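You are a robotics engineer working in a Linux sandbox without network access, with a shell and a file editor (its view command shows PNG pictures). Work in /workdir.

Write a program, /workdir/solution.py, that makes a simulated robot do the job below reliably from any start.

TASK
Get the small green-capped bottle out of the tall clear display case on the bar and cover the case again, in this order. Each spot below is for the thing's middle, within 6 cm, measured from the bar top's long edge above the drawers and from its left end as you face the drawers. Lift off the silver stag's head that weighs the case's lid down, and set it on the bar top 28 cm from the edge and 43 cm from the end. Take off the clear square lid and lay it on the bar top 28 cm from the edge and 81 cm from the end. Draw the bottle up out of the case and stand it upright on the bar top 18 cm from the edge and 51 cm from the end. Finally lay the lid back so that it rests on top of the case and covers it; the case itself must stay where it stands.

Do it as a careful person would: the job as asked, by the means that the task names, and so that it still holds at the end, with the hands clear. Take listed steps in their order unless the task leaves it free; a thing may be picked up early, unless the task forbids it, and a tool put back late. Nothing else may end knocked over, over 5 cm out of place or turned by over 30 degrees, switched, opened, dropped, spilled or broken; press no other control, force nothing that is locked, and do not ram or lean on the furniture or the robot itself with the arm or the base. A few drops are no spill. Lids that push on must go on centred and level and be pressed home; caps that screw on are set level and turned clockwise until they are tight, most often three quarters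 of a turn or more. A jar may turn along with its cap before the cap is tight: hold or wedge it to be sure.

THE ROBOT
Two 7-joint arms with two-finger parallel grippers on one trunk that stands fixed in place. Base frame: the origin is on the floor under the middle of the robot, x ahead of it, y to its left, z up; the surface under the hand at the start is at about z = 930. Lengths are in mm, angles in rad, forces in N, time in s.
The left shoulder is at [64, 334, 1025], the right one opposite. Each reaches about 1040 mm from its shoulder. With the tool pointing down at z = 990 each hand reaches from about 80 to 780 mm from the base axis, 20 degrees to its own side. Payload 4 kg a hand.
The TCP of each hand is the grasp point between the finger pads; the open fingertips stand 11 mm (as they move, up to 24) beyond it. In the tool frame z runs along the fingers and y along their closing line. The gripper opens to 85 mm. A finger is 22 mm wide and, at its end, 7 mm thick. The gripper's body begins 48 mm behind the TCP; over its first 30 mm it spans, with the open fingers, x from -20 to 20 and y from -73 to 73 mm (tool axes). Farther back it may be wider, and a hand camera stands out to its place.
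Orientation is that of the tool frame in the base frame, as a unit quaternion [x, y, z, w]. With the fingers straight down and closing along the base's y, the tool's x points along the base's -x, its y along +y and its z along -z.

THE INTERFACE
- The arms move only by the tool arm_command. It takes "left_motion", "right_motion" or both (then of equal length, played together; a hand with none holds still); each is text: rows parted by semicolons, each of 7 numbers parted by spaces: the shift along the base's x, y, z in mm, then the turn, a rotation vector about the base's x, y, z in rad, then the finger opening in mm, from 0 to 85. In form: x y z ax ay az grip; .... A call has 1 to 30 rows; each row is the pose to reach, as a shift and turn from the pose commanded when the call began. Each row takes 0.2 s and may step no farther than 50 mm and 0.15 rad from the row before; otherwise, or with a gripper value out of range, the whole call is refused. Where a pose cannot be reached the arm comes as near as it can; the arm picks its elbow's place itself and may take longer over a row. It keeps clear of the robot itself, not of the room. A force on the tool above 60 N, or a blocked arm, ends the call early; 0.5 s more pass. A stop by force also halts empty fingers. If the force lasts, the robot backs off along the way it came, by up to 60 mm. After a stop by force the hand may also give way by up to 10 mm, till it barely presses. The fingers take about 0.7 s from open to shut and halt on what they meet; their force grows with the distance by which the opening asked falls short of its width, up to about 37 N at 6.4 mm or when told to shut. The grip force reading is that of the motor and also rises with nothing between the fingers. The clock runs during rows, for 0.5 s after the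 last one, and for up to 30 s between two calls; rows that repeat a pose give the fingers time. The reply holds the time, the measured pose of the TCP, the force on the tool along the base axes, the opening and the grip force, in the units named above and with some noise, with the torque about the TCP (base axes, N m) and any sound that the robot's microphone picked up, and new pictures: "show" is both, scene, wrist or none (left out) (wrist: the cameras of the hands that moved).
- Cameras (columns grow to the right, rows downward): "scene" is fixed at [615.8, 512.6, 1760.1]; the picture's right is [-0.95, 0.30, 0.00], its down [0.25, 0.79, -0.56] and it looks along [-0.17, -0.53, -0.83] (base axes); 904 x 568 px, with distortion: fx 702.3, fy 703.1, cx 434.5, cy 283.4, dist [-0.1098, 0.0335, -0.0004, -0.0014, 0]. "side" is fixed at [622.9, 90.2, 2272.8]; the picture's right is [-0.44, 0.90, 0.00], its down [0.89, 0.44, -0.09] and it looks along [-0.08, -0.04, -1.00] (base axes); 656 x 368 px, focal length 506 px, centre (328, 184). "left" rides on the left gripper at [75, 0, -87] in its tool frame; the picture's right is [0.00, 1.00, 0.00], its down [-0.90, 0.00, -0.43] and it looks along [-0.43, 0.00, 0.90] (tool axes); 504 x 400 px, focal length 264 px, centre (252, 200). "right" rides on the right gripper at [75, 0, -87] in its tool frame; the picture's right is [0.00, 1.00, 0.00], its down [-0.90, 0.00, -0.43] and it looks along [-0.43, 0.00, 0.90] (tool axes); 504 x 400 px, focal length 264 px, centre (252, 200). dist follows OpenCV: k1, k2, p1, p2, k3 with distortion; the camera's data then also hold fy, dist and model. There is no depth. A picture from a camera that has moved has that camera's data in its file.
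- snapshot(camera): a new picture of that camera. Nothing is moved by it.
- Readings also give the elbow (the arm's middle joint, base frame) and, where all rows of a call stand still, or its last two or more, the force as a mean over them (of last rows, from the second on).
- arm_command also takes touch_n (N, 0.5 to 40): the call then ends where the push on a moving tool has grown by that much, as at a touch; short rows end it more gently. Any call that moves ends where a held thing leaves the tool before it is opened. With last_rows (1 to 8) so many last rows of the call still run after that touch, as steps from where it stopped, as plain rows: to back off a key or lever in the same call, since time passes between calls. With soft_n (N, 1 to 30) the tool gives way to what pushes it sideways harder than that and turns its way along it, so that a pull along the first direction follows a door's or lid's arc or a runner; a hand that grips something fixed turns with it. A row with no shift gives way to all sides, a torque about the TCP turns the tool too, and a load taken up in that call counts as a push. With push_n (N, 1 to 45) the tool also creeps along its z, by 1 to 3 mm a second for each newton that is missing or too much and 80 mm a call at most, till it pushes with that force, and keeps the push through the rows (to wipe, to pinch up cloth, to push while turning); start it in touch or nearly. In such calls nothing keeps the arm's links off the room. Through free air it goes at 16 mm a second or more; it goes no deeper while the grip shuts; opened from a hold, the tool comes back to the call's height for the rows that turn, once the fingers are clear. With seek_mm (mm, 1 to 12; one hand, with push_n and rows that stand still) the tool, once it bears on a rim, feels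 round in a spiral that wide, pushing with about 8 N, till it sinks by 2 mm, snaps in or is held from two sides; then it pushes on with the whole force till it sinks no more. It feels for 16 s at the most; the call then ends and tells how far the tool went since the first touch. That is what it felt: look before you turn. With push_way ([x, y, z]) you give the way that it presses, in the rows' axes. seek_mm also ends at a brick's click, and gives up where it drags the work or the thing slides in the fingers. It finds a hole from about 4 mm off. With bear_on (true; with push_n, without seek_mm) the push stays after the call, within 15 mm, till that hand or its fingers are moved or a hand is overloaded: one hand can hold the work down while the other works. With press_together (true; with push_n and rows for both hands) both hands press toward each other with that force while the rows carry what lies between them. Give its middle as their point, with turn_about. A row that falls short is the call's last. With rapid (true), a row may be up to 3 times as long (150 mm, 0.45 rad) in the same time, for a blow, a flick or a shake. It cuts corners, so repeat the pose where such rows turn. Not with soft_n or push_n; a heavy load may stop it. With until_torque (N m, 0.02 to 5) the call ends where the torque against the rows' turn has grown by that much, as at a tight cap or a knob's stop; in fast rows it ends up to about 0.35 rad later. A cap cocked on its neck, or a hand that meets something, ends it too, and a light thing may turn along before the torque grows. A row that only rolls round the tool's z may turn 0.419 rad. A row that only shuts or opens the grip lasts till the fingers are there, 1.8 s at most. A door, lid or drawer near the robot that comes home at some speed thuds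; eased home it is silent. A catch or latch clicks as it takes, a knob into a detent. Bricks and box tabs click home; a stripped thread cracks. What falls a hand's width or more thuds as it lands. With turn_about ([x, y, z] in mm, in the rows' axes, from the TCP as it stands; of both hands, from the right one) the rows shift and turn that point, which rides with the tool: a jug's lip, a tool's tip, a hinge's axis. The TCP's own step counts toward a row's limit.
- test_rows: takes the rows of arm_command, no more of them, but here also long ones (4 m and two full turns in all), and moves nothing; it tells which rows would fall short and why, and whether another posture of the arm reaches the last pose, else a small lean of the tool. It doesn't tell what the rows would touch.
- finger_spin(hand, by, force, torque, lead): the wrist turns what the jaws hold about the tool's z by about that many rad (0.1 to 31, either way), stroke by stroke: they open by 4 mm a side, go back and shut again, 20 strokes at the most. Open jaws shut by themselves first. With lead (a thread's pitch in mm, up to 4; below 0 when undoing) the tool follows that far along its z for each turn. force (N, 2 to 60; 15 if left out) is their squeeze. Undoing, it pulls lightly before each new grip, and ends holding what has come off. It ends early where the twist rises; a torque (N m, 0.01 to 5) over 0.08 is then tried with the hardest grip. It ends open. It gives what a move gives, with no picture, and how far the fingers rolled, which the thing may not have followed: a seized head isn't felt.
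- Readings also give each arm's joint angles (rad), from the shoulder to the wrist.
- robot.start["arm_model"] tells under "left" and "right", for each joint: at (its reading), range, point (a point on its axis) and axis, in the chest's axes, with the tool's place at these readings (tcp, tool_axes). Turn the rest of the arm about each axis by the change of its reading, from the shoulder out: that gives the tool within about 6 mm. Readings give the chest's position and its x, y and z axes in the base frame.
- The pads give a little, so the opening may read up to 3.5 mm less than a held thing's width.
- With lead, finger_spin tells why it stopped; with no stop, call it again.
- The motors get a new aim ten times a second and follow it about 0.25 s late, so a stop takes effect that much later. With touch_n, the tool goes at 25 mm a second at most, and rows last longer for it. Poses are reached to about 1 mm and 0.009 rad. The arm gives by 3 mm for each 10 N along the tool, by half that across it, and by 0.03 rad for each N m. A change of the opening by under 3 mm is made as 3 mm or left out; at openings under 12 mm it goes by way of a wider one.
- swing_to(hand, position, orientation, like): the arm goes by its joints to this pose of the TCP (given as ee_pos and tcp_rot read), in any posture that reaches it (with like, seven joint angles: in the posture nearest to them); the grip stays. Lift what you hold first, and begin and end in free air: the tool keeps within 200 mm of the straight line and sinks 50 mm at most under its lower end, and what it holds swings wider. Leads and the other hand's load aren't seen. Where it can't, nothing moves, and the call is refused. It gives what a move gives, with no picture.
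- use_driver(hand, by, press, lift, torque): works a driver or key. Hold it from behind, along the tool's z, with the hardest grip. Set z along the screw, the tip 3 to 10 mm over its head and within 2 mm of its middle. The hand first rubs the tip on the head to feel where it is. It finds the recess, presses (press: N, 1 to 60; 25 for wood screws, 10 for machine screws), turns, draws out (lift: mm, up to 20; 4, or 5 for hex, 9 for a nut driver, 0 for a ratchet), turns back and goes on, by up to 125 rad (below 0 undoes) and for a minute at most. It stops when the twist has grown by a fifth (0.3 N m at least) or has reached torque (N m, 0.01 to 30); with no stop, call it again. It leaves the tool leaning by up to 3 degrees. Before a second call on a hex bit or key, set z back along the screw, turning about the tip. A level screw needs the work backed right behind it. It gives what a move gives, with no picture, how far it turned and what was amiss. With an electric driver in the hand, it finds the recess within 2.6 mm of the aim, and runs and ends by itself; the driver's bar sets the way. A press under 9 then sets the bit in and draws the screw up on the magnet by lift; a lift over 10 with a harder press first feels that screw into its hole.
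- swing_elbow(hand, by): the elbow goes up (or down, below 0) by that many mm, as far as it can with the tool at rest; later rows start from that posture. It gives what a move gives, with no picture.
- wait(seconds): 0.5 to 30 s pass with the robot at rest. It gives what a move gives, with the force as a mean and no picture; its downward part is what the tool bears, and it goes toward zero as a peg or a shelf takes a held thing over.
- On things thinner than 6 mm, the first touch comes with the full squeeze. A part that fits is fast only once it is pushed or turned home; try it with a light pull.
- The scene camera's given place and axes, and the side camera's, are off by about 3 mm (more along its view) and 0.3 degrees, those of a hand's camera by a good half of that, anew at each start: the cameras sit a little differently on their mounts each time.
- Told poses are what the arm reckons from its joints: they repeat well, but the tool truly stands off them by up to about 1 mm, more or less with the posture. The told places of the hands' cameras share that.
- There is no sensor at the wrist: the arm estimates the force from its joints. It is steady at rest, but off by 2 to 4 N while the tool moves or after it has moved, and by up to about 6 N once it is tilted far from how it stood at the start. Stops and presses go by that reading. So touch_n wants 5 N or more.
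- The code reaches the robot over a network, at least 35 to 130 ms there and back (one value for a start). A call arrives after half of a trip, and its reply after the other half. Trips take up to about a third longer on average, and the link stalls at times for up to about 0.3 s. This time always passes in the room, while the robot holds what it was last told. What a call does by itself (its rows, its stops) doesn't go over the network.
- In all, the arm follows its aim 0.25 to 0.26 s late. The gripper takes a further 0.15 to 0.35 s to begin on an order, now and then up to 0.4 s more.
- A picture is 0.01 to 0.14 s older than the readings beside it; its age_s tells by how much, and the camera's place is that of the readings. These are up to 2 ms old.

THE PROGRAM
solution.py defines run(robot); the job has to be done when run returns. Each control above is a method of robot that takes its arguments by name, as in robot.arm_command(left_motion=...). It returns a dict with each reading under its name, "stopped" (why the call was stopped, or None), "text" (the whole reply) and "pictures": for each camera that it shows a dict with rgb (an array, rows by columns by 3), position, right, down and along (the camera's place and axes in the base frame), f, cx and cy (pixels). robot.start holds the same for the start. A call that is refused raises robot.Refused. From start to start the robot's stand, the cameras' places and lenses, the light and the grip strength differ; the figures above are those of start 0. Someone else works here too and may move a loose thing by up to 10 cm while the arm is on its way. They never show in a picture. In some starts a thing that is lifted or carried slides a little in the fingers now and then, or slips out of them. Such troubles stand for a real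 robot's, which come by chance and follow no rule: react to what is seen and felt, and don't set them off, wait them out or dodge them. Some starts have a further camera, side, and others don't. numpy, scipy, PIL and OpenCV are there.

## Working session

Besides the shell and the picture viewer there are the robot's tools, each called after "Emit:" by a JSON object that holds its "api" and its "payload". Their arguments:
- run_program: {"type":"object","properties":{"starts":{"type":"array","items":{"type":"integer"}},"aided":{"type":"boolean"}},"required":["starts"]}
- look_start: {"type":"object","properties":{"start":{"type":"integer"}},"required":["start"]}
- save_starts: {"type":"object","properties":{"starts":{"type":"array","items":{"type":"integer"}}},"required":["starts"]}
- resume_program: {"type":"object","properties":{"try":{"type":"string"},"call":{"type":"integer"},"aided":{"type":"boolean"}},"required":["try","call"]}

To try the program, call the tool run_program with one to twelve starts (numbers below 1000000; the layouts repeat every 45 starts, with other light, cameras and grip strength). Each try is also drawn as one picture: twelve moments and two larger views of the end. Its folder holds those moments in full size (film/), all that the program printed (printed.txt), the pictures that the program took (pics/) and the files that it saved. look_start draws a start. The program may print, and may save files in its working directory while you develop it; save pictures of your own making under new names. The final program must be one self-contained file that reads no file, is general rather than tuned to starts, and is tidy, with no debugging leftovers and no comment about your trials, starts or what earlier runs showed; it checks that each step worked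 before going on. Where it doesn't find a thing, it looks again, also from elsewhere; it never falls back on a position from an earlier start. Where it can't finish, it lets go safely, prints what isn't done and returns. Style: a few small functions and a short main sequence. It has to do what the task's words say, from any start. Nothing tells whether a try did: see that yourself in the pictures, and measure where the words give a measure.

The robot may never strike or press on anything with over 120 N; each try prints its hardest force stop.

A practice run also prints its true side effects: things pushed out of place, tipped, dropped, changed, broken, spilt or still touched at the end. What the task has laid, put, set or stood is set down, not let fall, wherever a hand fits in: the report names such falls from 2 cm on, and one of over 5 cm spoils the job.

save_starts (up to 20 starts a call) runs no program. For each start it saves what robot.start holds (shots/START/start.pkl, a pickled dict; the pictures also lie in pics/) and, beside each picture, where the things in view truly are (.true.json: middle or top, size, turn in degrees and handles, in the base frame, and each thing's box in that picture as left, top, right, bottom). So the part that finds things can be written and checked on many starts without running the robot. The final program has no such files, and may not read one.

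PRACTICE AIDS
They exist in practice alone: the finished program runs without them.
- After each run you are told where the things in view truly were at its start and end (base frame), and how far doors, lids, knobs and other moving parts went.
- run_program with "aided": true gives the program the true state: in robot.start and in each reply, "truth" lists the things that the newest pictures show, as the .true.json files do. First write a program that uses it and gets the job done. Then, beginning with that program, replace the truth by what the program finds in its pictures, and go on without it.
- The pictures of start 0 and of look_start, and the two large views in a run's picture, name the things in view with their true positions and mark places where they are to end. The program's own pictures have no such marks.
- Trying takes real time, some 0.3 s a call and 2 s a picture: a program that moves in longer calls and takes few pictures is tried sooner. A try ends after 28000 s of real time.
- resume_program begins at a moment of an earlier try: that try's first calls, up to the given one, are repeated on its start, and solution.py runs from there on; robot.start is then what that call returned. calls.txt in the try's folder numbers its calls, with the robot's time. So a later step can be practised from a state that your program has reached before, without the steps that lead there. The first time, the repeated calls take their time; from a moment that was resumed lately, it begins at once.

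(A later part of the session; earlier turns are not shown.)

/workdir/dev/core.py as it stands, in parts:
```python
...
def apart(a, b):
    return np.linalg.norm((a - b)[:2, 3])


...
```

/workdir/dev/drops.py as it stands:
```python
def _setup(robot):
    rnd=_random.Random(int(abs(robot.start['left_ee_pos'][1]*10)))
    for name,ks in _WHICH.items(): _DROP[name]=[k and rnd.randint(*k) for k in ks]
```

```bash
cd /workdir; cp dev/core.py solution.py; wc dev/core.py; sed -n 1,330p dev/core.py
```

```text
  772  4679 36884 dev/core.py
"""Get the green-capped bottle out of the display case and cover the case again.

Things are found by matching their shapes in the hand cameras' pictures. Each step is the same loop:
find the thing, choose a grip that is clear and in reach, carry it, set it down by touch and look at
the result. Lengths are in mm and angles in degrees; poses are 4 x 4 matrices; bodies are rows of
balls (x, y, z, radius).
"""
from dataclasses import dataclass, field
from itertools import product

import cv2
import numpy as np
from scipy.spatial import cKDTree
from scipy.spatial.transform import Rotation

TOP = 930.0                                                              # height of the bar top
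PLINTH, RIM, LID_SEAT, LID_TOP = 28.0, 140.0, 137.0, 143.0               # heights in the case
STAG_SPOT, LID_SPOT, BOTTLE_SPOT = (280, 430), (280, 810), (180, 510)    # from the edge, from the end
HOVER, ABOVE = 50.0, 15.0                      # distance before a grip, height before a set-down
NEAR, FAR = 200.0, 340.0                       # distances from which to look
UP = np.array([0.0, 0.0, 1.0])
FLIP = np.diag([1.0, -1.0, -1.0, 1.0])


class Mishap(Exception):
    """A part of a step went wrong; the step can be tried again."""


class Unfinished(Exception):
    """The job cannot go on."""


# ---------------------------------------------------------------- geometry

def pose(position=(0, 0, 0), yaw=0.0, pitch=0.0, roll=0.0):
    matrix = np.eye(4)
    matrix[:3, :3] = Rotation.from_euler('xyz', [roll, pitch, yaw], degrees=True).as_matrix()
    matrix[:3, 3] = position
    return matrix


def tool(position, heading, lean, bank=0.0):
    """Fingers that point down and lean forward along the heading, with the camera in front."""
    return pose(position, heading, -lean, bank) @ FLIP


def raised(matrix, by):
    return pose(by * UP) @ matrix


def backed(matrix, by):
    return matrix @ pose(-by * UP)


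def yaw_of(matrix):
    return np.degrees(np.arctan2(matrix[1, 0], matrix[0, 0]))


def wrap(angle, period=360.0):
    return (angle + period / 2) % period - period / 2


def apart(a, b):
    return np.linalg.norm((a - b)[:2, 3])


def turned(a, b):
    return np.degrees(Rotation.from_matrix(a[:3, :3].T @ b[:3, :3]).magnitude())


def grid(*axes):
    return np.float32(np.stack(np.meshgrid(*axes), -1).reshape(-1, len(axes)))


def spread(half, step):
    """Values from -half to half, about a step apart."""
    count = int(half / step + 0.5)
    return np.arange(-count, count + 1) * half / max(count, 1)


def rod(a, b):
    """A row of balls between two balls."""
    return np.linspace(a, b, int(np.linalg.norm(np.subtract(a, b)) / 2) + 2)


def rectangle(half_x, half_y, z, x=0.0):
    """A level outline, as rows of a point and its outward normal."""
    along = np.linspace(-0.9, 0.9, 12)
    half = np.array([(half_x, t * half_y, 0, 1, 0) for t in along] + [(t * half_x, half_y, 0, 0, 1) for t in along])
    return np.vstack([half, -half]) + (x, 0, z, 0, 0)


def circle(radius, z):
    turns = np.radians(np.arange(0, 360, 15))
    return np.array([(radius * c, radius * s, z, c, s) for c, s in zip(np.cos(turns), np.sin(turns))])


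def beads(outlines, radius):
    """Balls along outlines."""
    return np.insert(np.vstack(outlines)[:, :3], 3, radius, axis=1)


def placed(matrix, body):
    return np.c_[body[:, :3] @ matrix[:3, :3].T + matrix[:3, 3], body[:, 3]]


def bottom(matrix, body):
    return (body[:, :3] @ matrix[2, :3] + matrix[2, 3] - body[:, 3]).min()


def gap(poses, body, obstacles):
    """The least distance between a body at any of these poses and the obstacles."""
    balls = np.vstack([placed(matrix, body) for matrix in poses])
    distances, nearest = cKDTree(obstacles[:, :3]).query(balls[:, :3], k=3)
    return (distances - obstacles[nearest, 3] - balls[:, 3:]).min()


def fingertip(opening):
    """How far the fingertips stand beyond the TCP."""
    return np.sqrt(57.15 ** 2 - (opening / 2 - 4.9) ** 2) - 31.5


def gripper(opening):
    """The body of the hand and wrist in the tool frame."""
    tip, half = fingertip(opening), opening / 2
    side = [(x, half + 3.5, tip - z, 3.5) for x in (-8.5, 0, 8.5) for z in (2.5, 10, 17, 24, 31)]
    side += [(x, half + 9.5, tip - z, 3.5) for x in (-3, 3) for z in (10, 17, 24, 31)]
    for x in (-6, 6):
        side += [(x, half + 8, tip - 41, 8), (x, half + 15, tip - 55, 15), (x, 0.4 * half + 38, -68, 20)]
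    side += [(0, 15, -72, 26), (55, 25, -150, 30)]
    middle = [(75, 0, -97, 25), (0, 0, -112, 44)] + [(0, 0, -z, 52) for z in range(150, 320, 40)]
    return np.vstack([side, np.multiply(side, (1, -1, 1, 1)), middle])


# ---------------------------------------------------------------- pictures

def brightness(rgb):
    return 4 * np.log(np.float32(rgb).mean(2) + 10)


def greenness(rgb):
    red, green, blue = np.moveaxis(np.log(np.float32(rgb) + 10), -1, 0)
    return 6 * (green - np.maximum(red, blue)) + 5 * (green - blue) + green


def darkness(rgb):
    """High on the dark bar top, low on the wooden floor and the wall around it."""
    red, _, blue = np.moveaxis(np.log(np.float32(rgb) + 10), -1, 0)
    return 2 * blue - 4 * red


def details(image, blur):
    """The image without its grain and without broad patches such as glare."""
    sharp, broad = (cv2.GaussianBlur(image, (0, 0), b, borderType=cv2.BORDER_CONSTANT) for b in (blur, 4))
    return sharp - broad


def axes_of(pic):
    return np.float32([pic['right'], pic['down'], pic['along']])


def project(pic, points):
    """The columns and rows at which points show, and the pixels to a mm there."""
    x, y, z = np.moveaxis((np.float32(points) - np.float32(pic['position'])) @ axes_of(pic).T, -1, 0)
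    scale = pic['f'] / np.maximum(z, 40)
    return np.float32([pic['cx'] + scale * x, pic['cy'] + scale * y, scale])


@dataclass(eq=False)
class Outline:
    """One way that a thing can lie, known by edges across which the picture's tint falls outward."""
    marks: np.ndarray
    period: float                                      # it looks the same after this turn
    enough: float                                      # the least score that counts as seen
    tint: callable = brightness
    rest: np.ndarray = field(default_factory=pose)     # the thing's pose when it lies like this

    def contrast(self, pic, image, places, width):
        """How clearly the image steps across the outline at each place (x, y, z, yaw), up to 1."""
        c, s = np.cos(np.radians(places[:, 3:])), np.sin(np.radians(places[:, 3:]))
        values = []
        for side in (-width, width):
            x, y = np.float32(self.marks[:, :2] + side * self.marks[:, 3:]).T
            points = np.dstack([c * x - s * y, s * x + c * y, np.float32(self.marks[:, 2]) + 0 * c])
            columns, rows, _ = project(pic, points + places[:, None, :3])
            values.append(cv2.remap(image, columns, rows, cv2.INTER_LINEAR, borderValue=np.nan))
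        return np.nan_to_num(np.tanh(values[0] - values[1])).mean(1)

    def match(self, pic, guess, reach, shun=None):
        """The best score and pose within reach of a guess, away from the pose to shun."""
        image = self.tint(pic['rgb'])
        scale = project(pic, guess[:3, 3] + self.marks[:, 2].mean() * UP)[2]
        step = max(3.0, 3.0 / scale)
        per_mm = np.degrees(1 / np.hypot(*self.marks[:, :2].T).max())
        yaws = spread(self.period / 2, 1.4 * step * per_mm)
        places = grid(spread(reach, step), spread(reach, step), [0], yaws) + np.float32([*guess[:3, 3], yaw_of(guess)])
        if shun is not None:
            places = places[np.hypot(*(places[:, :2] - shun[:2, 3]).T) > 50]
        if not len(places):
            return 0.0, guess
        around = grid([-1, 0, 1], [-1, 0, 1], [0], [-per_mm, 0, per_mm] if self.period else [0])
        for keep in (40, 15, 6, 3, 1, 1, 1, 1):
            width = max(0.8 * step, 2.2 / scale)
            soft = cv2.GaussianBlur(image, (0, 0), 0.45 * width * scale)
            parts = np.array_split(places, len(places) // 1000 + 1)
            scores = np.concatenate([self.contrast(pic, soft, part, width) for part in parts])
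            best = places[np.argsort(-scores)[:keep]]
            step *= 0.6
            places = np.unique((best[:, None] + np.float32(step) * around).reshape(-1, 4), axis=0)
        return float(scores.max()), pose(best[0, :3], best[0, 3])


@dataclass(eq=False)
class Silhouette:
    """One way that a thing can lie, known by its bright body against a darker ground."""
    marks: np.ndarray
    enough: float
    rest: np.ndarray

    def slide(self, pic, image, at, reach, blur):
        """Draws the body at a pose and slides the drawing over the image: the best score and pose."""
        balls = placed(at, self.marks)
        spots = project(pic, balls[:, :3]).T
        middle, scale = balls[:, :3].mean(0), spots[:, 2].mean()
        corner, play = np.int32(spots[:, :2].min(0) - 6 * scale), int(reach * scale) + 1
        size = np.int32(spots[:, :2].max(0) + 6 * scale) - corner
        drawing = np.zeros(2 * size[::-1], np.uint8)
        for x, y, radius in np.int32(32 * np.c_[spots[:, :2] - corner + 0.25, balls[:, 3] * spots[:, 2]]).tolist():
            cv2.circle(drawing, (x, y), radius, 255, -1, shift=4)
        drawing = details(np.float32(cv2.resize(drawing, size, interpolation=cv2.INTER_AREA)), blur)
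        window = cv2.warpAffine(image, np.c_[np.eye(2), play - corner], size + 2 * play)
        _, score, _, found = cv2.minMaxLoc(cv2.matchTemplate(window, drawing, cv2.TM_CCOEFF_NORMED))
        ray = np.r_[project(pic, middle)[:2] + found - play - (pic['cx'], pic['cy']), pic['f']] @ axes_of(pic)
        return score, pose(pic['position'] + ray * (middle - pic['position'])[2] / ray[2] - middle) @ at

    def match(self, pic, guess, reach, shun=None):
        """The best score and pose within reach of a guess; nothing looks so like it as to need shunning."""
        light = brightness(pic['rgb']) / 4
        image = np.clip(light - np.median(light), 0, 1)
        tiles = spread(max(reach - 40, 0), 80)
        best, reach = [(0.0, pose(shift) @ guess) for shift in grid(tiles, tiles, [0])], min(reach, 45)
        for swing, step, blur, keep in ((180, 9, 2.0, 8), (5, 5, 1.6, 3), (3, 3, 1.3, 1), (2, 1, 1.0, 1)):
            soft = details(image, blur)
            fits = [self.slide(pic, soft, at @ pose(yaw=yaw), reach, blur) for _, at in best for yaw in spread(swing, step)]
            best, reach = sorted(fits, key=lambda fit: -fit[0])[:keep], 5
        return best[0]


def sight(pic, look, guess, reach):
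    """The pose at which a look shows in the picture, or None."""
    score, at = look.match(pic, guess, reach) if pic else (0.0, None)
    return at if score >= look.enough else None


# ---------------------------------------------------------------- the things

class Grip:
    """The fingertips' pose in the thing's frame, the opening to come with and the width held."""

    def __init__(self, fingers, opening, width, slack=4.0):
        self.tcp = backed(fingers, fingertip(width))
        self.opening, self.width, self.slack, self.failures = opening, width, slack, 0


@dataclass(eq=False)
class Thing:
    name: str
    body: np.ndarray
    looks: list                         # the ways it can lie, upright first
    grips: list                         # best first
    home: float                         # the height at which it rests on or in the case
    target: tuple                       # its place on the bar
    hands: tuple = ('left', 'right')    # the handier one first
    spot: np.ndarray = None             # where it was last seen,
    look: object = None                 # and how it lay there
    doubt: np.ndarray = None            # a spot that the last look before a grip did not bear out
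    fallen: bool = False                # it has slipped and not been set down since

    @property
    def at(self):
        return self.spot @ self.look.rest


def make_stag():
    """The dark stopper points along +y and the snout along -y; upright, it stands on its ears."""
    beam = [(5.9, 1.5, 22.4, 1.6), (11.1, 3.7, 28.3, 1.6), (18.2, 10.4, 34.3, 1.6), (26.9, 14.3, 42.4, 1.5),
            (29.9, 11.9, 50.6, 1.2)]
    tines = [(4.9, 6, 38.4, 1.2), (12.2, 12.9, 44.4, 1.2), (21.7, 17.4, 52.6, 1.2)]
    antler = np.vstack([rod(a, b) for a, b in [*zip(beam, beam[1:]), *zip(beam[1:], tines)]])
    half = np.vstack([antler, antler * (1, -1, 1, 1), rod((9.3, 3, 8.7, 2.6), (21.8, 6, 3.7, 2.1))])
    silver = np.vstack([half, half * (-1, 1, 1, 1), (0, -1.8, 12.8, 9.3), rod((0, -9.3, 10.9, 6.2), (0, -25.8, 8.6, 4.2))])
    rests = [pose(height * UP, 0, pitch, roll) for height, pitch, roll in (
        (0, 0, 0), (18, 56.7, 53.4), (18, -56.7, 53.4), (23.5, 53.3, -69.3), (23.5, -53.3, -69.3),
        (37, 0, 110), (36.5, 0, -110), (55, 0, 180))]
    holds = [(0, 45), (0, 62), (0, 32), (70, 30), (-70, 30), (70, -30), (-70, -30), (180, 55)]
    grips = [Grip(pose((0, y, z), 0, roll) @ tool((0, 0, 1), -90 * np.sign(y * lean), lean), 28, width)
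             for roll, lean in holds for y, z, width in ((14, 8.7, 16), (-14, 10, 12.5))]
    grips += [Grip(backed(tool((0, -1, 8.7), heading, lean), -5), 85, 69) for lean in (45, 20) for heading in (0, 180)]
    return Thing("stag's head", np.vstack([silver, rod((0, 12, 8.7, 7.7), (0, 26, 8.3, 7))]),
                 [Silhouette(placed(rest, silver), 0.42, rest) for rest in rests], grips, LID_TOP, STAG_SPOT)


def make_lid():
    """It differs from the case's bare rim by a haze that reaches far inside its edges, and by 2 mm in width."""
    edges = rectangle(37, 37, 6)
    look = Outline(np.vstack([edges, edges * (1, 1, 1, 4, 4)]), 90, 0.68)
    grips = [Grip(pose(yaw=side) @ tool((6, 0, height), 0, lean), 85, 74, slack=1.2)
             for height, lean in ((-0.3, 25), (1.6, 37), (8.7, 25)) for side in (0, 90, -90, 180)]
    body = beads([rectangle(half, half, 3) for half in (34, 22, 10)], 3)
    return Thing('lid', body, [look], grips, LID_SEAT, LID_SPOT, ('right', 'left'))


def make_bottle():
    """It is taken by the cap when it stands and by the body when it lies, with its +x up."""
    body = np.vstack([beads([circle(16, 4)], 4), rod((0, 0, 20, 20), (0, 0, 60, 20)), (0, 0, 87, 10)])
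    lying = np.vstack([rectangle(39, 19.5, 19.5, x=9), rectangle(4, 10.5, 19.5, x=-44.5)])
    looks = [Outline(circle(10.3, 96.5), 0, 0.7, greenness),
             Outline(lying, 360, 0.6, lambda rgb: brightness(rgb) + greenness(rgb), pose((48, 0, 19.5), 0, -90))]
    grips = [Grip(pose(yaw=side) @ tool((ahead, 0, 86.5), 0, lean), opening, 21)
             for ahead, lean in ((6, 25), (-4, 25), (9, 10), (10, 17), (3, 60))
             for side in (0, -45, 45, -90, 90) for opening in (30, 26)]
    holds = [(45, 180, 65), (45, 180, 45), (45, 0, -35), (45, 180, 115), (20, 180, 140)]
    grips += [Grip(pose(yaw=roll) @ backed(tool((0, 0, z), heading, lean), -8), 54, 39)
              for z, heading, lean in holds for roll in (0, 20, -20)]
    grips += [Grip(backed(tool((0, 0, 91), 180, 70), -8), 32, 21)]
    return Thing('bottle', body, looks, grips, PLINTH, BOTTLE_SPOT)


CASE_BODY = beads([rectangle(34.5, 34.5, z) for z in np.arange(RIM - 1.5, 0, -5)], 1.5)
BARWARE = grid([15], np.arange(-1300, 100, 30), np.arange(15, 280, 30), [15])    # fences off the bar's back
```

```bash
cd /workdir; sed -n 331,800p dev/core.py
```

```text
ANY_GRIPPER = np.vstack([gripper(opening) for opening in (85, 55, 25)])
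COVERED_CASE = Outline(np.vstack([rectangle(37, 37, LID_TOP), rectangle(32.7, 32.7, PLINTH)]), 90, 0.45)
CASE_FLOOR = Outline(rectangle(32.7, 32.7, PLINTH), 90, 0.55)
BAR_CORNER = Outline(np.array([row for t in range(4, 100, 3) for row in ((t, 0, 0, 0, 1), (0, -2.5 * t, 0, -1, 0))]),
                     30, 0.6, darkness)


# ---------------------------------------------------------------- the hands

class Hand:
    def __init__(self, robot, name):
        self.robot, self.name, self.reply = robot, name, robot.start
        self.side = 1 if name == 'left' else -1
        self.rest = tool((400, 340 * self.side, 1190), 0, 25)
        self.opening, self.holding = 85.0, None

    @property
    def at(self):
        matrix = pose(self.reply[self.name + '_ee_pos'])
        matrix[:3, :3] = Rotation.from_quat(self.reply[self.name + '_tcp_rot']).as_matrix()
        return matrix

    @property
    def width(self):
        return float(self.reply[self.name + '_grip_width'])

    def picture(self):
        return self.robot.snapshot(camera=self.name)['pictures'][self.name]

    def numbers(self, matrix):
        """Position, heading, lean and bank, with the heading on the side to which this wrist can roll."""
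        bank, pitch, heading = Rotation.from_matrix((matrix @ FLIP)[:3, :3]).as_euler('xyz', degrees=True)
        return np.r_[matrix[:3, 3], wrap(heading + 35 * self.side) - 35 * self.side, -pitch, bank]

    def divide(self, way, mm, degrees=6.0):
        """The poses after the first along a way, in steps of at most this size."""
        poses, ends = [], [self.numbers(matrix) for matrix in way]
        for a, b in zip(ends, ends[1:]):
            heading, lean, bank = np.abs(b - a)[3:]
            count = int(max(np.linalg.norm((b - a)[:3]) / mm, np.hypot(heading + bank, lean) / degrees)) + 1
            poses += [tool(n[:3], *n[3:]) for n in np.linspace(a, b, count + 1)[1:]]
        return poses

    def rows(self, poses):
        at, turn, rows = self.at, np.zeros(3), []
        for matrix in poses:
            last, turn = turn, Rotation.from_matrix(matrix[:3, :3] @ at[:3, :3].T).as_rotvec()
            if np.linalg.norm(turn - last) > np.pi:    # past a half turn: keep turning the same way
                turn *= 1 - 2 * np.pi / np.linalg.norm(turn)
            rows.append(np.r_[(matrix - at)[:3, 3], turn, self.opening])
        return {self.name + '_motion': '; '.join(' '.join('%.4f' % v for v in row) for row in rows)}

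    def stretched(self, matrix):
        """Whether the elbow would be nearly straight, from where the arm may swing round into another posture."""
        return np.linalg.norm(backed(matrix, 309.5)[:3, 3] - (64, 334 * self.side, 1025)) > 728

    def reaches(self, way):
        if any(map(self.stretched, [way[0], *self.divide(way, 40)])):
            return False
        try:
            return 'fall short' not in self.robot.test_rows(**self.rows(self.divide([self.at, *way], 300, 40)))['text']
        except self.robot.Refused:
            return False

    def play(self, poses, **options):
        """Runs the poses in one call; True if a touch ended it."""
        try:
            self.reply = self.robot.arm_command(**self.rows(poses), **options)
        except self.robot.Refused as refusal:
            raise Mishap(refusal)
        stopped = self.reply['stopped'] or ''
        if self.holding and (self.width < self.holding - 5 or 'left the tool' in stopped):
            self.holding = None
            raise Mishap('it slipped out of the fingers')
        if 'changed by' in stopped:
            return True
        if stopped and 'left the tool' not in stopped or 'out of reach' in self.reply['text'] and not options:
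            raise Mishap(stopped or 'the arm fell short')
        return False

    def go(self, *way):
        poses = self.divide([self.at, *way], 25 if self.holding else 40)
        for first in range(0, len(poses), 25):
            self.play(poses[first:first + 25])

    def feel(self, goal, step=1.0, force=6.0):
        """Goes slowly toward the goal; True if it touched something."""
        step = max(step, np.linalg.norm((goal - self.at)[:3, 3]) / 29)
        return self.play(self.divide([self.at, goal], step), touch_n=force)

    def fingers(self, opening):
        if opening != self.opening:
            self.opening = float(np.clip(opening, 0, 85))
            self.play([self.at] * 3)

    def back_off(self):
        way = [backed(self.at, by) for by in np.linspace(10, HOVER, 5)]
        self.go(*[matrix for matrix in way if not self.stretched(matrix)][-1:])

    def release(self, opening):
        self.holding = None
        self.fingers(opening)
        self.back_off()

    def let_go(self):
        """Sets down whatever the hand holds, right where it is, and backs off.

        Empty fingers stay as they are: if they spread, they could catch in what has just slipped out.
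        """
        try:
            if self.holding:
                self.feel(raised(self.at, TOP - self.at[2, 3]), 4)
            self.release(self.width + 12 if self.holding else self.opening)
        except Mishap as mishap:
            print(f'while letting go: {mishap}')

    def route(self, start, goal, body, obstacles, margin=2.0, lift=0.0):
        """The lowest clear way up, across and down to the goal, or None."""
        if gap([goal], body, obstacles) < margin or bottom(goal, body) < TOP + 8:
            return None
        for height in np.arange(max(start[2, 3] + lift, goal[2, 3]), TOP + 360, 6):
            up, over = raised(start, height - start[2, 3]), raised(goal, height - goal[2, 3])
            across = self.divide([up, over], 10)
            if gap(across, body, obstacles) > 15 and min(bottom(p, body) for p in across) > TOP + 8:
                return [up, over, goal] if gap(self.divide([over, goal], 6), body, obstacles) > margin else None
        return None


# ---------------------------------------------------------------- the job

class Job:
    def __init__(self, robot):
        self.hands = {name: Hand(robot, name) for name in ('left', 'right')}
        self.stag, self.lid, self.bottle = make_stag(), make_lid(), make_bottle()
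        self.corner = self.case = None

    def obstacles(self, hand, without=None):
        """All that is known to be in this hand's way."""
        things = [thing for thing in (self.stag, self.lid, self.bottle) if thing.look]
        bodies = [(other.at, gripper(85)) for other in self.hands.values() if other is not hand]
        bodies += [(thing.at, thing.body) for thing in things if thing is not without]
        if self.corner is not None:
            free = max([500] + [(np.linalg.inv(self.corner) @ thing.spot)[0, 3] + 35 for thing in things])
            bodies += [(self.on_bar(free, 0), BARWARE), (self.case, CASE_BODY)]
        return np.vstack([placed(at, body) for at, body in bodies if at is not None])

    def travel(self, hand, *goals):
        """Takes the empty hand to the first of the goals that it can get to, and opens it there."""
        for goal in goals:
            way = hand.route(hand.at, goal, ANY_GRIPPER, self.obstacles(hand), margin=10)
            if way and hand.reaches(way):
                hand.go(*way)
                hand.fingers(85)
                return True
        return False

    def park(self, hand):
        if apart(hand.at, hand.rest) > 20 and not self.travel(hand, hand.rest, raised(hand.rest, -40)):
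            hand.back_off()
            self.travel(hand, hand.rest)

    def hands_for(self, names, spot):
        """Those of the hands on whose side of the robot the spot lies, each with the other one parked."""
        for name, other in (names, names[::-1]):
            if self.hands[name].side * spot[1, 3] > -150:
                self.park(self.hands[other])
                yield self.hands[name]

    def on_bar(self, from_edge, from_end):
        return self.corner @ pose((from_edge, -from_end, 0))

    def stations(self, start):
        """Spots from which all of the bar's front can be searched, the nearest first."""
        spots = [self.on_bar(*spot) for spot in product((130, 390), range(200, 1001, 200))]
        return [pose((*start[:2, 3], TOP))] + sorted(spots, key=lambda spot: apart(spot, start))

    # -- finding

    def view(self, spot, distance, names=('left', 'right'), lean=25.0, heading=0.0):
        """A picture of the spot from about this distance, or None if no hand can get there."""
        goals = [tool(spot[:3, 3], heading + turn, lean + more) @ pose((0.43 * far - 75, 0, 87 - 0.9 * far))
                 for far, turn, more in product((distance, distance + 70), (0, 45, -45), (0, 15))]
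        return next((hand.picture() for hand in self.hands_for(names, spot) if self.travel(hand, *goals)), None)

    def search(self, name, look, stations):
        """The pose of a fixture: picked out from afar, then measured from straight above."""
        for station in stations:
            at = sight(self.view(station, FAR), look, station, 170)
            if at is not None:
                at = sight(self.view(raised(at, LID_TOP), NEAR), look, at, 30)
            if at is not None:
                return at
        raise Unfinished(f'{name} was not found')

    def survey(self):
        spots = [pose((x, y, TOP)) for x, y in product((350, 500, 200), (550, 750, 350))]
        self.corner = self.search("the bar's corner", BAR_CORNER, spots)
        self.case = self.search('the case', COVERED_CASE, self.stations(pose((600, 0, TOP))))
        for thing in (self.stag, self.lid, self.bottle):
            thing.spot, thing.look = raised(self.case, thing.home), thing.looks[0]

    def notice_case(self, pic):
        """Updates where the case stands if the picture looks down into it."""
        above = pic and apart(pose(pic['position']), self.case) < 60
        at = sight(pic, CASE_FLOOR, self.case, 30) if above else None
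        if at is not None:
            self.case = at

    def notice(self, thing, pic, guess, reach):
        """Updates where the thing is if the picture shows it near the guess: on the bar, or on or in the case."""
        if pic is None:
            return False
        fits = [(*look.match(pic, raised(guess, TOP - guess[2, 3]), reach, self.case), look) for look in thing.looks]
        if apart(guess, self.case) < reach + 30:
            home = raised(self.case, thing.home)
            fits += [(*look.match(pic, home, 35), look) for look in thing.looks[:None if thing is self.stag else 1]]
        fits = [fit for fit in fits if fit[0] >= fit[2].enough]
        if fits:
            _, thing.spot, thing.look = max(fits, key=lambda fit: fit[0] - fit[2].enough)
        return bool(fits)

    def inspect(self, thing, spot, lean):
        """Looks from near by; on the lid the stag's head stands out only from the side."""
        angle = (lean + 30, -90) if thing is self.stag and spot[2, 3] > TOP else (lean, 0)
        pic = self.view(raised(spot, thing.look.marks[:, 2].mean()), NEAR, thing.hands, *angle)
        self.notice_case(pic)
        return self.notice(thing, pic, spot, 40)

    def find(self, thing):
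        """Looks for the thing where it should be, then all over the bar, then again from another angle."""
        last = thing.spot
        for lean in (25, 40):
            if thing.fallen and self.inspect(thing, raised(self.case, thing.home), lean) or self.inspect(thing, last, lean):
                return
            for station in self.stations(last):
                pic = self.view(station, FAR, thing.hands, lean)
                if self.notice(thing, pic, station, 135) and self.inspect(thing, thing.spot, lean):
                    return
        raise Unfinished(f'the {thing.name} was not found')

    # -- planning

    def floor(self, thing):
        """The height of the surface that the fingers meet beside the thing."""
        return thing.spot[2, 3] if thing is self.stag else TOP

    def gripping(self, thing, grip):
        """The TCP's pose for a grip, raised clear of the surface; None if that would spoil the grip."""
        tcp = thing.at @ grip.tcp
        short = self.floor(thing) - min(bottom(tcp, gripper(opening)) for opening in (grip.width, grip.opening))
        return raised(tcp, max(short, 0)) if short < 8 else None

    def approach(self, hand, grip, tcp):
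        """The way to just short of a grip, or None."""
        return hand.route(hand.at, backed(tcp, HOVER), gripper(grip.opening), self.obstacles(hand))

    def carry(self, hand, thing, grip, start, goal):
        """The way from a grip to just above where the thing is set down, or None."""
        held = np.linalg.inv(start) @ thing.at
        body = np.vstack([gripper(grip.width), gripper(grip.opening), placed(held, thing.body)])
        end = goal @ np.linalg.inv(held)
        if thing is self.bottle and apart(goal, self.case) < 20:
            return [raised(start, 3), raised(end, 3)]
        short = TOP - bottom(end, body)
        if short > 8:
            return None
        return hand.route(start, raised(end, max(short, 0) + ABOVE), body, self.obstacles(hand, thing), lift=ABOVE)

    def holds(self, hand, thing):
        """The grips that this hand can get to, each with its way there; tight and failed ones come last."""
        obstacles = self.obstacles(hand)
        obstacles = obstacles[obstacles[:, 2] > self.floor(thing)]
        tcps = [(grip, self.gripping(thing, grip)) for grip in thing.grips]
        rooms = [(gap([tcp, backed(tcp, HOVER / 2)], gripper(grip.opening), obstacles), grip, tcp)
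                 for grip, tcp in tcps if tcp is not None]
        for room, grip, tcp in sorted(rooms, key=lambda entry: 5 * entry[1].failures - min(entry[0], 4)):
            way = room > -1.5 and self.approach(hand, grip, tcp)
            if way and hand.reaches([*way, tcp]):
                yield grip, [*way, tcp]

    def plan(self, thing, spots):
        """A hand, a grip and a goal on one of the spots such that the whole move is clear and in reach.

        A thing that lies over and cannot be stood up in one move is first laid down another way.
        """
        for look in thing.looks[:thing.looks.index(thing.look) + 1]:
            goals = sorted((spot @ look.rest for spot in spots), key=lambda goal: turned(goal, thing.at),
                           reverse=look is thing.look and look is not thing.looks[0])
            for hand in self.hands_for(thing.hands, thing.spot):
                for grip, come in self.holds(hand, thing):
                    for goal in goals:
                        way = self.carry(hand, thing, grip, come[-1], goal)
                        if way and hand.reaches([*come, *way, raised(way[-1], -ABOVE), backed(way[-1], HOVER)]):
                            return hand, grip, goal
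        raise Mishap('no way to move it was found')

    # -- moving

    def hover(self, hand, thing, grip):
        """Goes to just short of the grip and takes a last look; returns the pose in which to grip.

        If the thing was found at a doubted spot again, it is this look that was at fault.
        """
        spot, planned = thing.spot, self.gripping(thing, grip)
        hand.fingers(grip.opening)
        hand.go(*self.approach(hand, grip, planned))
        if thing.doubt is not None and apart(thing.doubt, spot) < 4:
            return planned
        tcp = self.gripping(thing, grip) if self.notice(thing, hand.picture(), spot, 15) else None
        if tcp is None or apart(tcp, planned) > 12 or turned(tcp, planned) > 15:
            thing.doubt = spot
            raise Mishap('it is not where it was')
        return tcp

    def pick(self, hand, thing, grip, tcp):
        """Goes in by feel and takes hold."""
        low = bottom(tcp, gripper(grip.width)) < self.floor(thing) + 3
        hand.go(backed(raised(tcp, 4 * low), HOVER))
        if not hand.feel(raised(tcp, 4 * low), 5, 8):
            if low and hand.feel(raised(tcp, -18)):
                hand.go(raised(hand.at, 1 + (fingertip(grip.opening) - fingertip(grip.width)) * tcp[2, 2]))
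            hand.fingers(grip.width + 3)
            hand.fingers(grip.width - 10)
        if abs(hand.width - grip.width) > grip.slack:
            grip.failures += 1
            hand.fingers(grip.opening)
            raise Mishap('the fingers did not get hold of it')
        hand.holding = hand.width

    def align(self, hand, held):
        """Centres the held lid over the case, by both as they show in one picture."""
        for _ in range(5):
            pic, guess = hand.picture(), hand.at @ held
            self.notice_case(pic)
            score, lid = max((self.lid.look.match(pic, raised(guess, dz), 15) for dz in range(-8, 5)),
                             key=lambda fit: fit[0])
            if score < self.lid.look.enough:
                lid = guess
            turn = wrap(yaw_of(self.case) - yaw_of(lid), 90)
            if apart(lid, self.case) < 0.8 and abs(turn) < 0.8:
                return
            hand.go(pose(self.case[:3, 3], turn) @ pose((*-lid[:2, 3], -TOP)) @ hand.at)

    def lower(self, hand):
        if not hand.feel(raised(hand.at, -ABOVE - 20)):
            raise Mishap('it met nothing to rest on')

    def seat(self, hand, held):
        """Lowers the lid onto the case until its height shows that it has sunk into the rim."""
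        for again in range(4):
            if again:
                hand.go(raised(hand.at, 7))
            self.align(hand, held)
            self.lower(hand)
            if (hand.at @ held)[2, 3] < TOP + LID_SEAT + 1.2:
                return

    def place(self, hand, thing, grip, goal):
        way = self.carry(hand, thing, grip, hand.at, goal)
        if way is None:
            raise Mishap('the way is not clear')
        held, onto_case = np.linalg.inv(hand.at) @ thing.at, apart(goal, self.case) < 20
        try:
            hand.go(*way)
            if onto_case and thing is self.lid:
                self.seat(hand, held)
            else:
                self.lower(hand)
        finally:
            thing.fallen = not hand.holding
            height = TOP + thing.home * (onto_case and not thing.fallen)
            thing.spot, thing.look = pose((*(hand.at @ held)[:2, 3], height), yaw_of(goal)), thing.looks[0]
        hand.release(grip.opening)

    def bring(self, thing, spots, done):
        """Moves the thing to one of the spots until a look shows that it is done."""
        for _ in range(10):
            hand = None
            try:
                self.find(thing)
                if done() and not thing.fallen:
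                    return
                hand, grip, goal = self.plan(thing, spots())
                self.pick(hand, thing, grip, self.hover(hand, thing, grip))
                self.place(hand, thing, grip, goal)
            except Mishap as mishap:
                print(f'{thing.name}: {mishap}')
                if hand:
                    hand.let_go()
        raise Unfinished(f'the {thing.name} could not be put in its place')

    def stands(self, thing):
        return thing.look is thing.looks[0] and apart(thing.spot, self.on_bar(*thing.target)) < 30

    def spots_for(self, thing):
        """Its place on the bar, turned any way; a bottle close to the case's wall goes to the case's middle first."""
        if thing is self.bottle and thing.spot[2, 3] > TOP and apart(thing.spot, self.case) > 4:
            return [raised(self.case, PLINTH)]
        return [pose(self.on_bar(*thing.target)[:3, 3], yaw_of(thing.spot) + turn) for turn in range(0, 360, 45)]

    def set_on_bar(self, thing):
        self.bring(thing, lambda: self.spots_for(thing), lambda: self.stands(thing))

    def covered(self):
        return apart(self.lid.spot, self.case) < 2.5 and abs(wrap(yaw_of(self.lid.spot) - yaw_of(self.case), 90)) < 3

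    def cover_case(self):
        self.bring(self.lid, lambda: [self.case @ pose(LID_SEAT * UP, turn) for turn in range(0, 360, 90)], self.covered)

    def review(self):
        """Looks over the things on the bar from well above, and puts back what has been moved meanwhile."""
        for _ in range(4):
            pic = self.view(self.on_bar(*np.add(STAG_SPOT, BOTTLE_SPOT) / 2), FAR)
            astray = [thing for thing in (self.stag, self.bottle)
                      if not (self.notice(thing, pic, thing.spot, 20) and self.stands(thing))]
            if not astray:
                return
            for thing in astray:
                self.set_on_bar(thing)
            self.cover_case()

    def clear_hands(self):
        for hand in self.hands.values():
            self.park(hand)


def run(robot):
    job = Job(robot)
    steps = [('clear the view', job.clear_hands),
             ("find the bar's corner and the case", job.survey),
             ("set the stag's head on the bar", lambda: job.set_on_bar(job.stag)),
             ('lay the lid on the bar', lambda: job.set_on_bar(job.lid)),
             ('stand the bottle on the bar', lambda: job.set_on_bar(job.bottle)),
             ('cover the case', job.cover_case),
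             ('check that all is still in place', job.review),
             ('take the hands away', job.clear_hands)]
    for index, (_, step) in enumerate(steps):
        try:
            step()
        except (Unfinished, Mishap) as problem:
            print(f'Stopped: {problem}. Not done: ' + '; '.join(name for name, _ in steps[index:]))
            return
```

```bash
cd /workdir; cp dev/core.py dev/core_v3.py; python - <<'EOF'
p='dev/core.py'
s=open(p).read()
s=s.replace("""        self.opening, self.width, self.slack, self.failures = opening, width, slack, 0
""","""        self.opening, self.width, self.slack, self.failed_at = opening, width, slack, []

    def failures(self, spot):
        \"\"\"How often it has missed the thing at this spot.\"\"\"
        return sum(apart(spot, other) < 15 for other in self.failed_at)
""")
s=s.replace("""        for room, grip, tcp in sorted(rooms, key=lambda entry: 5 * entry[1].failures - min(entry[0], 4)):
""","""        for room, grip, tcp in sorted(rooms, key=lambda entry: 5 * entry[1].failures(thing.spot) - min(entry[0], 4)):
""")
s=s.replace("grip.failures += 1","grip.failed_at.append(thing.spot)")
open(p,'w').write(s)
EOF
grep -n "failures\|failed_at" dev/*.py | grep -v core_v; cp dev/core.py solution.py; awk 'length>120{print FILENAME": "FNR": "length}' solution.py; python -c "import solution"; cat dev/mk.sh; cat dev/trace.py | head -80
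```

```text
dev/core.py:262:        self.opening, self.width, self.slack, self.failed_at = opening, width, slack, []
dev/core.py:264:    def failures(self, spot):
dev/core.py:266:        return sum(apart(spot, other) < 15 for other in self.failed_at)
dev/core.py:610:        for room, grip, tcp in sorted(rooms, key=lambda entry: 5 * entry[1].failures(thing.spot) - min(entry[0], 4)):
dev/core.py:659:            grip.failed_at.append(thing.spot)
solution.py: 244: 124
solution.py: 295: 123
solution.py: 567: 124
solution.py: 742: 121
#!/bin/sh
# usage: mk.sh [which-dict]
cd /workdir
if [ -n "$1" ]; then (cat dev/core.py dev/trace.py dev/drops.py; echo "_WHICH=$1"; echo "$2") > solution.py; else cat dev/core.py dev/trace.py > solution.py; fi
python -c "import ast;ast.parse(open('solution.py').read())"

# ======== dev tracing (not part of the final program)
import pickle as _pickle, time as _time, traceback as _tb, random as _random
np.set_printoptions(precision=1, suppress=True, linewidth=200)
_NAMES={"stag's head":'stag head pourer','lid':'display case lid','bottle':'green-capped bottle','case':'clear display case'}
_S=dict(truth={},t=0,stack=[],data=[],log=[],calls=0,tests=0)
_DROP={}
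def _log(*a): _S['log'].append('%6.1f '%_S['t']+' '.join(str(x) for x in a))
def _tr(n):
    t=_S['truth'].get(_NAMES[n]); return '%s y%.0f t%.0f'%(np.array(t['centre']),t['yaw'],t['tilt']) if t else '-'
class _Robot:
    def __init__(s,r): s.r=r; s.start=r.start; s.Refused=r.Refused
    def __getattr__(s,name):
        def call(**kw):
            _S['calls']+=1; _S['tests']+=name=='test_rows'
            t0=_S['t']
            try: rep=getattr(s.r,name)(**kw)
            except s.r.Refused as e: _log('REFUSED',name,e); raise
            if 'time' in rep: _S['t']=rep['time']
            for t in rep.get('truth',[]):
                if 'centre' in t: _S['truth'][t['name']]=t
            if name=='snapshot':
                _S['data'].append(dict(label='/'.join(_S['stack']),pic=rep['pictures'][kw['camera']],truth=dict(_S['truth']),t=_S['t'],hand=kw['camera']))
                _log('   pic',len(_S['data'])-1,'call',_S['calls'])
            if name=='test_rows' and 'fall short' in rep['text']: _log('   test:',rep['text'][:170].replace('\n',' '))
            if name=='arm_command':
                h='left' if 'left_motion' in kw else 'right'
                q=np.array(rep[h+'_joint angles']); n=kw[h+'_motion'].count(';')+1; dq=np.abs(q-_S.get(h,q)).max(); _S[h]=q
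                if dq>0.25+0.22*n or q[3]<0.25: print('  JOINTS t=%.0f'%_S['t'],h,'rows',n,'dq %.2f q4 %.2f'%(dq,q[3]),'/'.join(_S['stack']))
                _log('   %s'%h[0],np.array(rep[h+'_ee_pos']),'f',np.array(rep[h+'_ft_force']),'w %.1f gf %.1f'%(rep[h+'_grip_width'],rep[h+'_grip_force']),(rep['stopped'] or '')[:60],*[l[:120] for l in rep['text'].split('\n') if 'heard' in l or 'reach' in l], '| '+_tr(_S['held']) if _S.get('held') else '')
            return rep
        return call
def _wrap(name):
    f=getattr(Job,name)
    def g(self,*a,**k):
        th=[x for x in a if isinstance(x,Thing)]; tag=name+(' '+th[0].name if th else '')
        if name!='notice': _S['stack'].append(tag); _log(tag)
        if name=='hover': _S['held']=th[0].name
        if name=='find': _S['held']=None
        if name=='place': _S['first']=th[0].name; _S['grip']=a[2]
        try: r=f(self,*a,**k)
        except Exception as e: _log('!!',tag,repr(e)); raise
        finally:
            if name!='notice': _S['stack'].pop()
        if name=='notice': _log('  notice',th[0].name,r,th[0].spot[:3,3],'y%.1f'%yaw_of(th[0].spot),'look',th[0].looks.index(th[0].look),'| true',_tr(th[0].name))
        if name=='find' and th[0].fallen: print('  found',th[0].name,'look',th[0].looks.index(th[0].look),_tr(th[0].name))
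        if name=='plan': _log('  ->',r[0].name,'grip',th[0].grips.index(r[1]),r[0].numbers(th[0].at@r[1].tcp),'to',r[0].numbers(r[2]@r[1].tcp),'goal tilt %.0f'%np.degrees(np.arccos(min(1,r[2][2,2]))))
        if name in('survey','align','covered'): _log('  ',name,r,'case',self.case[:2,3],'y%.1f'%yaw_of(self.case),'| true',_tr('case'),'lid',_tr('lid'),'corner',self.corner[:2,3])
        return r
    setattr(Job,name,g)
for _n in ('survey','find','notice','plan','hover','pick','place','align','covered'): _wrap(_n)
def _wrapm(cls):
    f=cls.match
    def g(self,pic,guess,reach,*a):
        t=_time.process_time(); s,p=f(self,pic,guess,reach,*a)
        if s>self.enough-0.08 and (reach!=15 or 'align' not in _S['stack']): _log('     match n%d r%d z%d rest z%.0f -> %.2f %s y%.1f (%.1fs)'%(len(self.marks),reach,guess[2,3],self.rest[2,3],s,p[:2,3],yaw_of(p),_time.process_time()-t))
        return s,p
    cls.match=g
_wrapm(Outline); _wrapm(Silhouette)
_go=Hand.go
def _dropping_go(self,*way):
    name=_S.pop('first',None)
    k=_DROP[name].pop(0) if name and _DROP.get(name) else 0
    if k and self.holding:
        poses=self.divide([self.at,*way],25); k=min(k,len(poses)-2); key=self.name+'_motion'; w=min(85,self.width+4)
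        rows=self.rows(poses[:k+3])[key].split('; ')
        rows=[' '.join(x.split()[:6]+['%.1f'%w]) if i>=k-2 else x for i,x in enumerate(rows)]
        self.holding=None; self.opening=w; self.reply=self.robot.arm_command(**{key:'; '.join(rows)})
        raise Mishap('DEV DROP at row %d'%k)
    return _go(self,*way)
Hand.go=_dropping_go
_run=run
def _setup(robot): pass
def run(robot):
    _setup(robot)
    try: _run(_Robot(robot))
    except Exception: print(_tb.format_exc()[-900:])
    print('t=%.0f calls %d tests %d pics %d'%(_S['t'],_S['calls'],_S['tests'],len(_S['data'])))
    open('log.txt','w').write('\n'.join(_S['log'])+'\n'); _pickle.dump(_S['data'],open('data.pkl','wb'))
```

Emit:
{"api": "run_program", "payload": {"starts": [200,201,202,203,204]}}

```text
start 200: the program ran to its end; ended at 193 s after 138 calls; force stops 0; side effects: none; picture: runs/034_start200/film.png
truly, at the start (base frame, mm): stag head pourer middle [652.0, 49.0, 1099.0], turned 0.0 degrees; bar top top [748.0, 50.0, 930.0], turned -90.0 degrees; display case lid middle [650.0, 50.0, 1070.0], turned 0.0 degrees; clear display case middle [650.0, 50.0, 1000.0], turned 0.0 degrees
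truly, at the end (base frame, mm): stag head pourer middle [651.0, 229.0, 956.0], turned -1.0 degrees; bar top top [748.0, 50.0, 930.0], turned -90.0 degrees; display case lid middle [651.0, 50.0, 1070.0], turned 0.0 degrees; green-capped bottle middle [551.0, 149.0, 976.0], turned -90.0 degrees; clear display case middle [650.0, 50.0, 1000.0], turned 0.0 degrees; green bottle cap middle [551.0, 149.0, 1023.0], turned -90.0 degrees
truly, parts that move: top left bar cupboard drawer slides from 0 (shut) to 455 (open) mm: 0 at the start, 0 to 0 on the way, 0 at the end; second left bar cupboard drawer slides from 0 (shut) to 455 (open) mm: 0 at the start, 0 to 0 on the way, 0 at the end

start 201: the program ran to its end; ended at 175 s after 116 calls; force stops 0; side effects: none; picture: runs/034_start201/film.png
truly, at the start (base frame, mm): stag head pourer middle [602.0, -1.0, 1099.0], turned 0.0 degrees; bar top top [697.0, 0.0, 930.0], turned -90.0 degrees; display case lid middle [600.0, 0.0, 1070.0], turned 0.0 degrees; clear display case middle [600.0, 0.0, 1000.0], turned 0.0 degrees
truly, at the end (base frame, mm): stag head pourer middle [601.0, 182.0, 956.0], turned -2.0 degrees; bar top top [697.0, 0.0, 930.0], turned -90.0 degrees; display case lid middle [601.0, 0.0, 1070.0], turned 0.0 degrees; green-capped bottle middle [501.0, 103.0, 976.0], turned -90.0 degrees; clear display case middle [600.0, 0.0, 1000.0], turned 0.0 degrees; green bottle cap middle [501.0, 103.0, 1023.0], turned -90.0 degrees
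truly, parts that move: top left bar cupboard drawer slides from 0 (shut) to 455 (open) mm: 0 at the start, 0 to 0 on the way, 0 at the end; right bar cupboard drawer slides from 0 (shut) to 455 (open) mm: 0 at the start, 0 to 0 on the way, 0 at the end; second left bar cupboard drawer slides from 0 (shut) to 455 (open) mm: 0 at the start, 0 to 0 on the way, 0 at the end; atomiser button slides from 0 (shut) to 4 (open) mm: -0 at the start, -0 to -0 on the way, -0 at the end; gift box lid turns from 0 (shut) to 170 (open) degrees: -0 at the start, -0 to -0 on the way, -0 at the end

start 202: the program ran to its end; ended at 172 s after 114 calls; force stops 0; side effects: none; picture: runs/034_start202/film.png
truly, at the start (base frame, mm): stag head pourer middle [602.0, -51.0, 1099.0], turned 0.0 degrees; bar top top [697.0, -50.0, 930.0], turned -90.0 degrees; display case lid middle [600.0, -50.0, 1070.0], turned 0.0 degrees; clear display case middle [600.0, -50.0, 1000.0], turned 0.0 degrees
truly, at the end (base frame, mm): stag head pourer middle [601.0, 132.0, 956.0], turned -1.0 degrees; bar top top [697.0, -50.0, 930.0], turned -90.0 degrees; display case lid middle [601.0, -50.0, 1070.0], turned 0.0 degrees; green-capped bottle middle [501.0, 53.0, 976.0], turned -90.0 degrees; clear display case middle [600.0, -50.0, 1000.0], turned 0.0 degrees; green bottle cap middle [501.0, 53.0, 1023.0], turned -90.0 degrees
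truly, parts that move: right bar cupboard drawer slides from 0 (shut) to 455 (open) mm: 0 at the start, 0 to 0 on the way, 0 at the end; top left bar cupboard drawer slides from 0 (shut) to 455 (open) mm: 0 at the start, 0 to 0 on the way, 0 at the end; second left bar cupboard drawer slides from 0 (shut) to 455 (open) mm: 0 at the start, 0 to 0 on the way, 0 at the end; gift box lid turns from 0 (shut) to 170 (open) degrees: -0 at the start, -0 to -0 on the way, -0 at the end

start 203: the program ran to its end; ended at 199 s after 145 calls; force stops 0; side effects: none; picture: runs/034_start203/film.png
truly, at the start (base frame, mm): stag head pourer middle [552.0, -1.0, 1099.0], turned 0.0 degrees; bar top top [647.0, 0.0, 930.0], turned -90.0 degrees; display case lid middle [550.0, 0.0, 1070.0], turned 0.0 degrees; clear display case middle [550.0, 0.0, 1000.0], turned 0.0 degrees
truly, at the end (base frame, mm): stag head pourer middle [552.0, 182.0, 956.0], turned -2.0 degrees; bar top top [647.0, 0.0, 930.0], turned -90.0 degrees; display case lid middle [550.0, -1.0, 1070.0], turned 0.0 degrees; green-capped bottle middle [451.0, 100.0, 976.0], turned -90.0 degrees; clear display case middle [550.0, -1.0, 1000.0], turned 0.0 degrees; green bottle cap middle [451.0, 100.0, 1023.0], turned -90.0 degrees; hip flask cap middle [772.0, -443.0, 1022.0], turned -102.0 degrees; round hip flask middle [772.0, -443.0, 977.0], turned -102.0 degrees
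truly, parts that move: gift box lid turns from 0 (shut) to 170 (open) degrees: -0 at the start, -0 to -0 on the way, -0 at the end
bottle: it slipped out of the fingers
lid: it is not where it was

start 204: the program ran to its end; ended at 188 s after 135 calls; force stops 0; side effects: none; picture: runs/034_start204/film.png
truly, at the start (base frame, mm): stag head pourer middle [652.0, -1.0, 1099.0], turned 0.0 degrees; bar top top [747.0, 0.0, 930.0], turned -90.0 degrees; display case lid middle [650.0, 0.0, 1070.0], turned 0.0 degrees; clear display case middle [650.0, 0.0, 1000.0], turned 0.0 degrees
truly, at the end (base frame, mm): stag head pourer middle [653.0, 181.0, 956.0], turned 1.0 degrees; bar top top [747.0, 0.0, 930.0], turned -90.0 degrees; display case lid middle [652.0, -1.0, 1072.0], turned -1.0 degrees; green-capped bottle middle [552.0, 102.0, 976.0], turned -90.0 degrees; clear display case middle [651.0, -2.0, 1000.0], turned 0.0 degrees; green bottle cap middle [552.0, 102.0, 1023.0], turned -90.0 degrees
truly, parts that move: top left bar cupboard drawer slides from 0 (shut) to 455 (open) mm: 0 at the start, 0 to 0 on the way, 0 at the end; second left bar cupboard drawer slides from 0 (shut) to 455 (open) mm: 0 at the start, 0 to 0 on the way, 0 at the end; gift box lid turns from 0 (shut) to 170 (open) degrees: -0 at the start, -0 to -0 on the way, -0 at the end
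```

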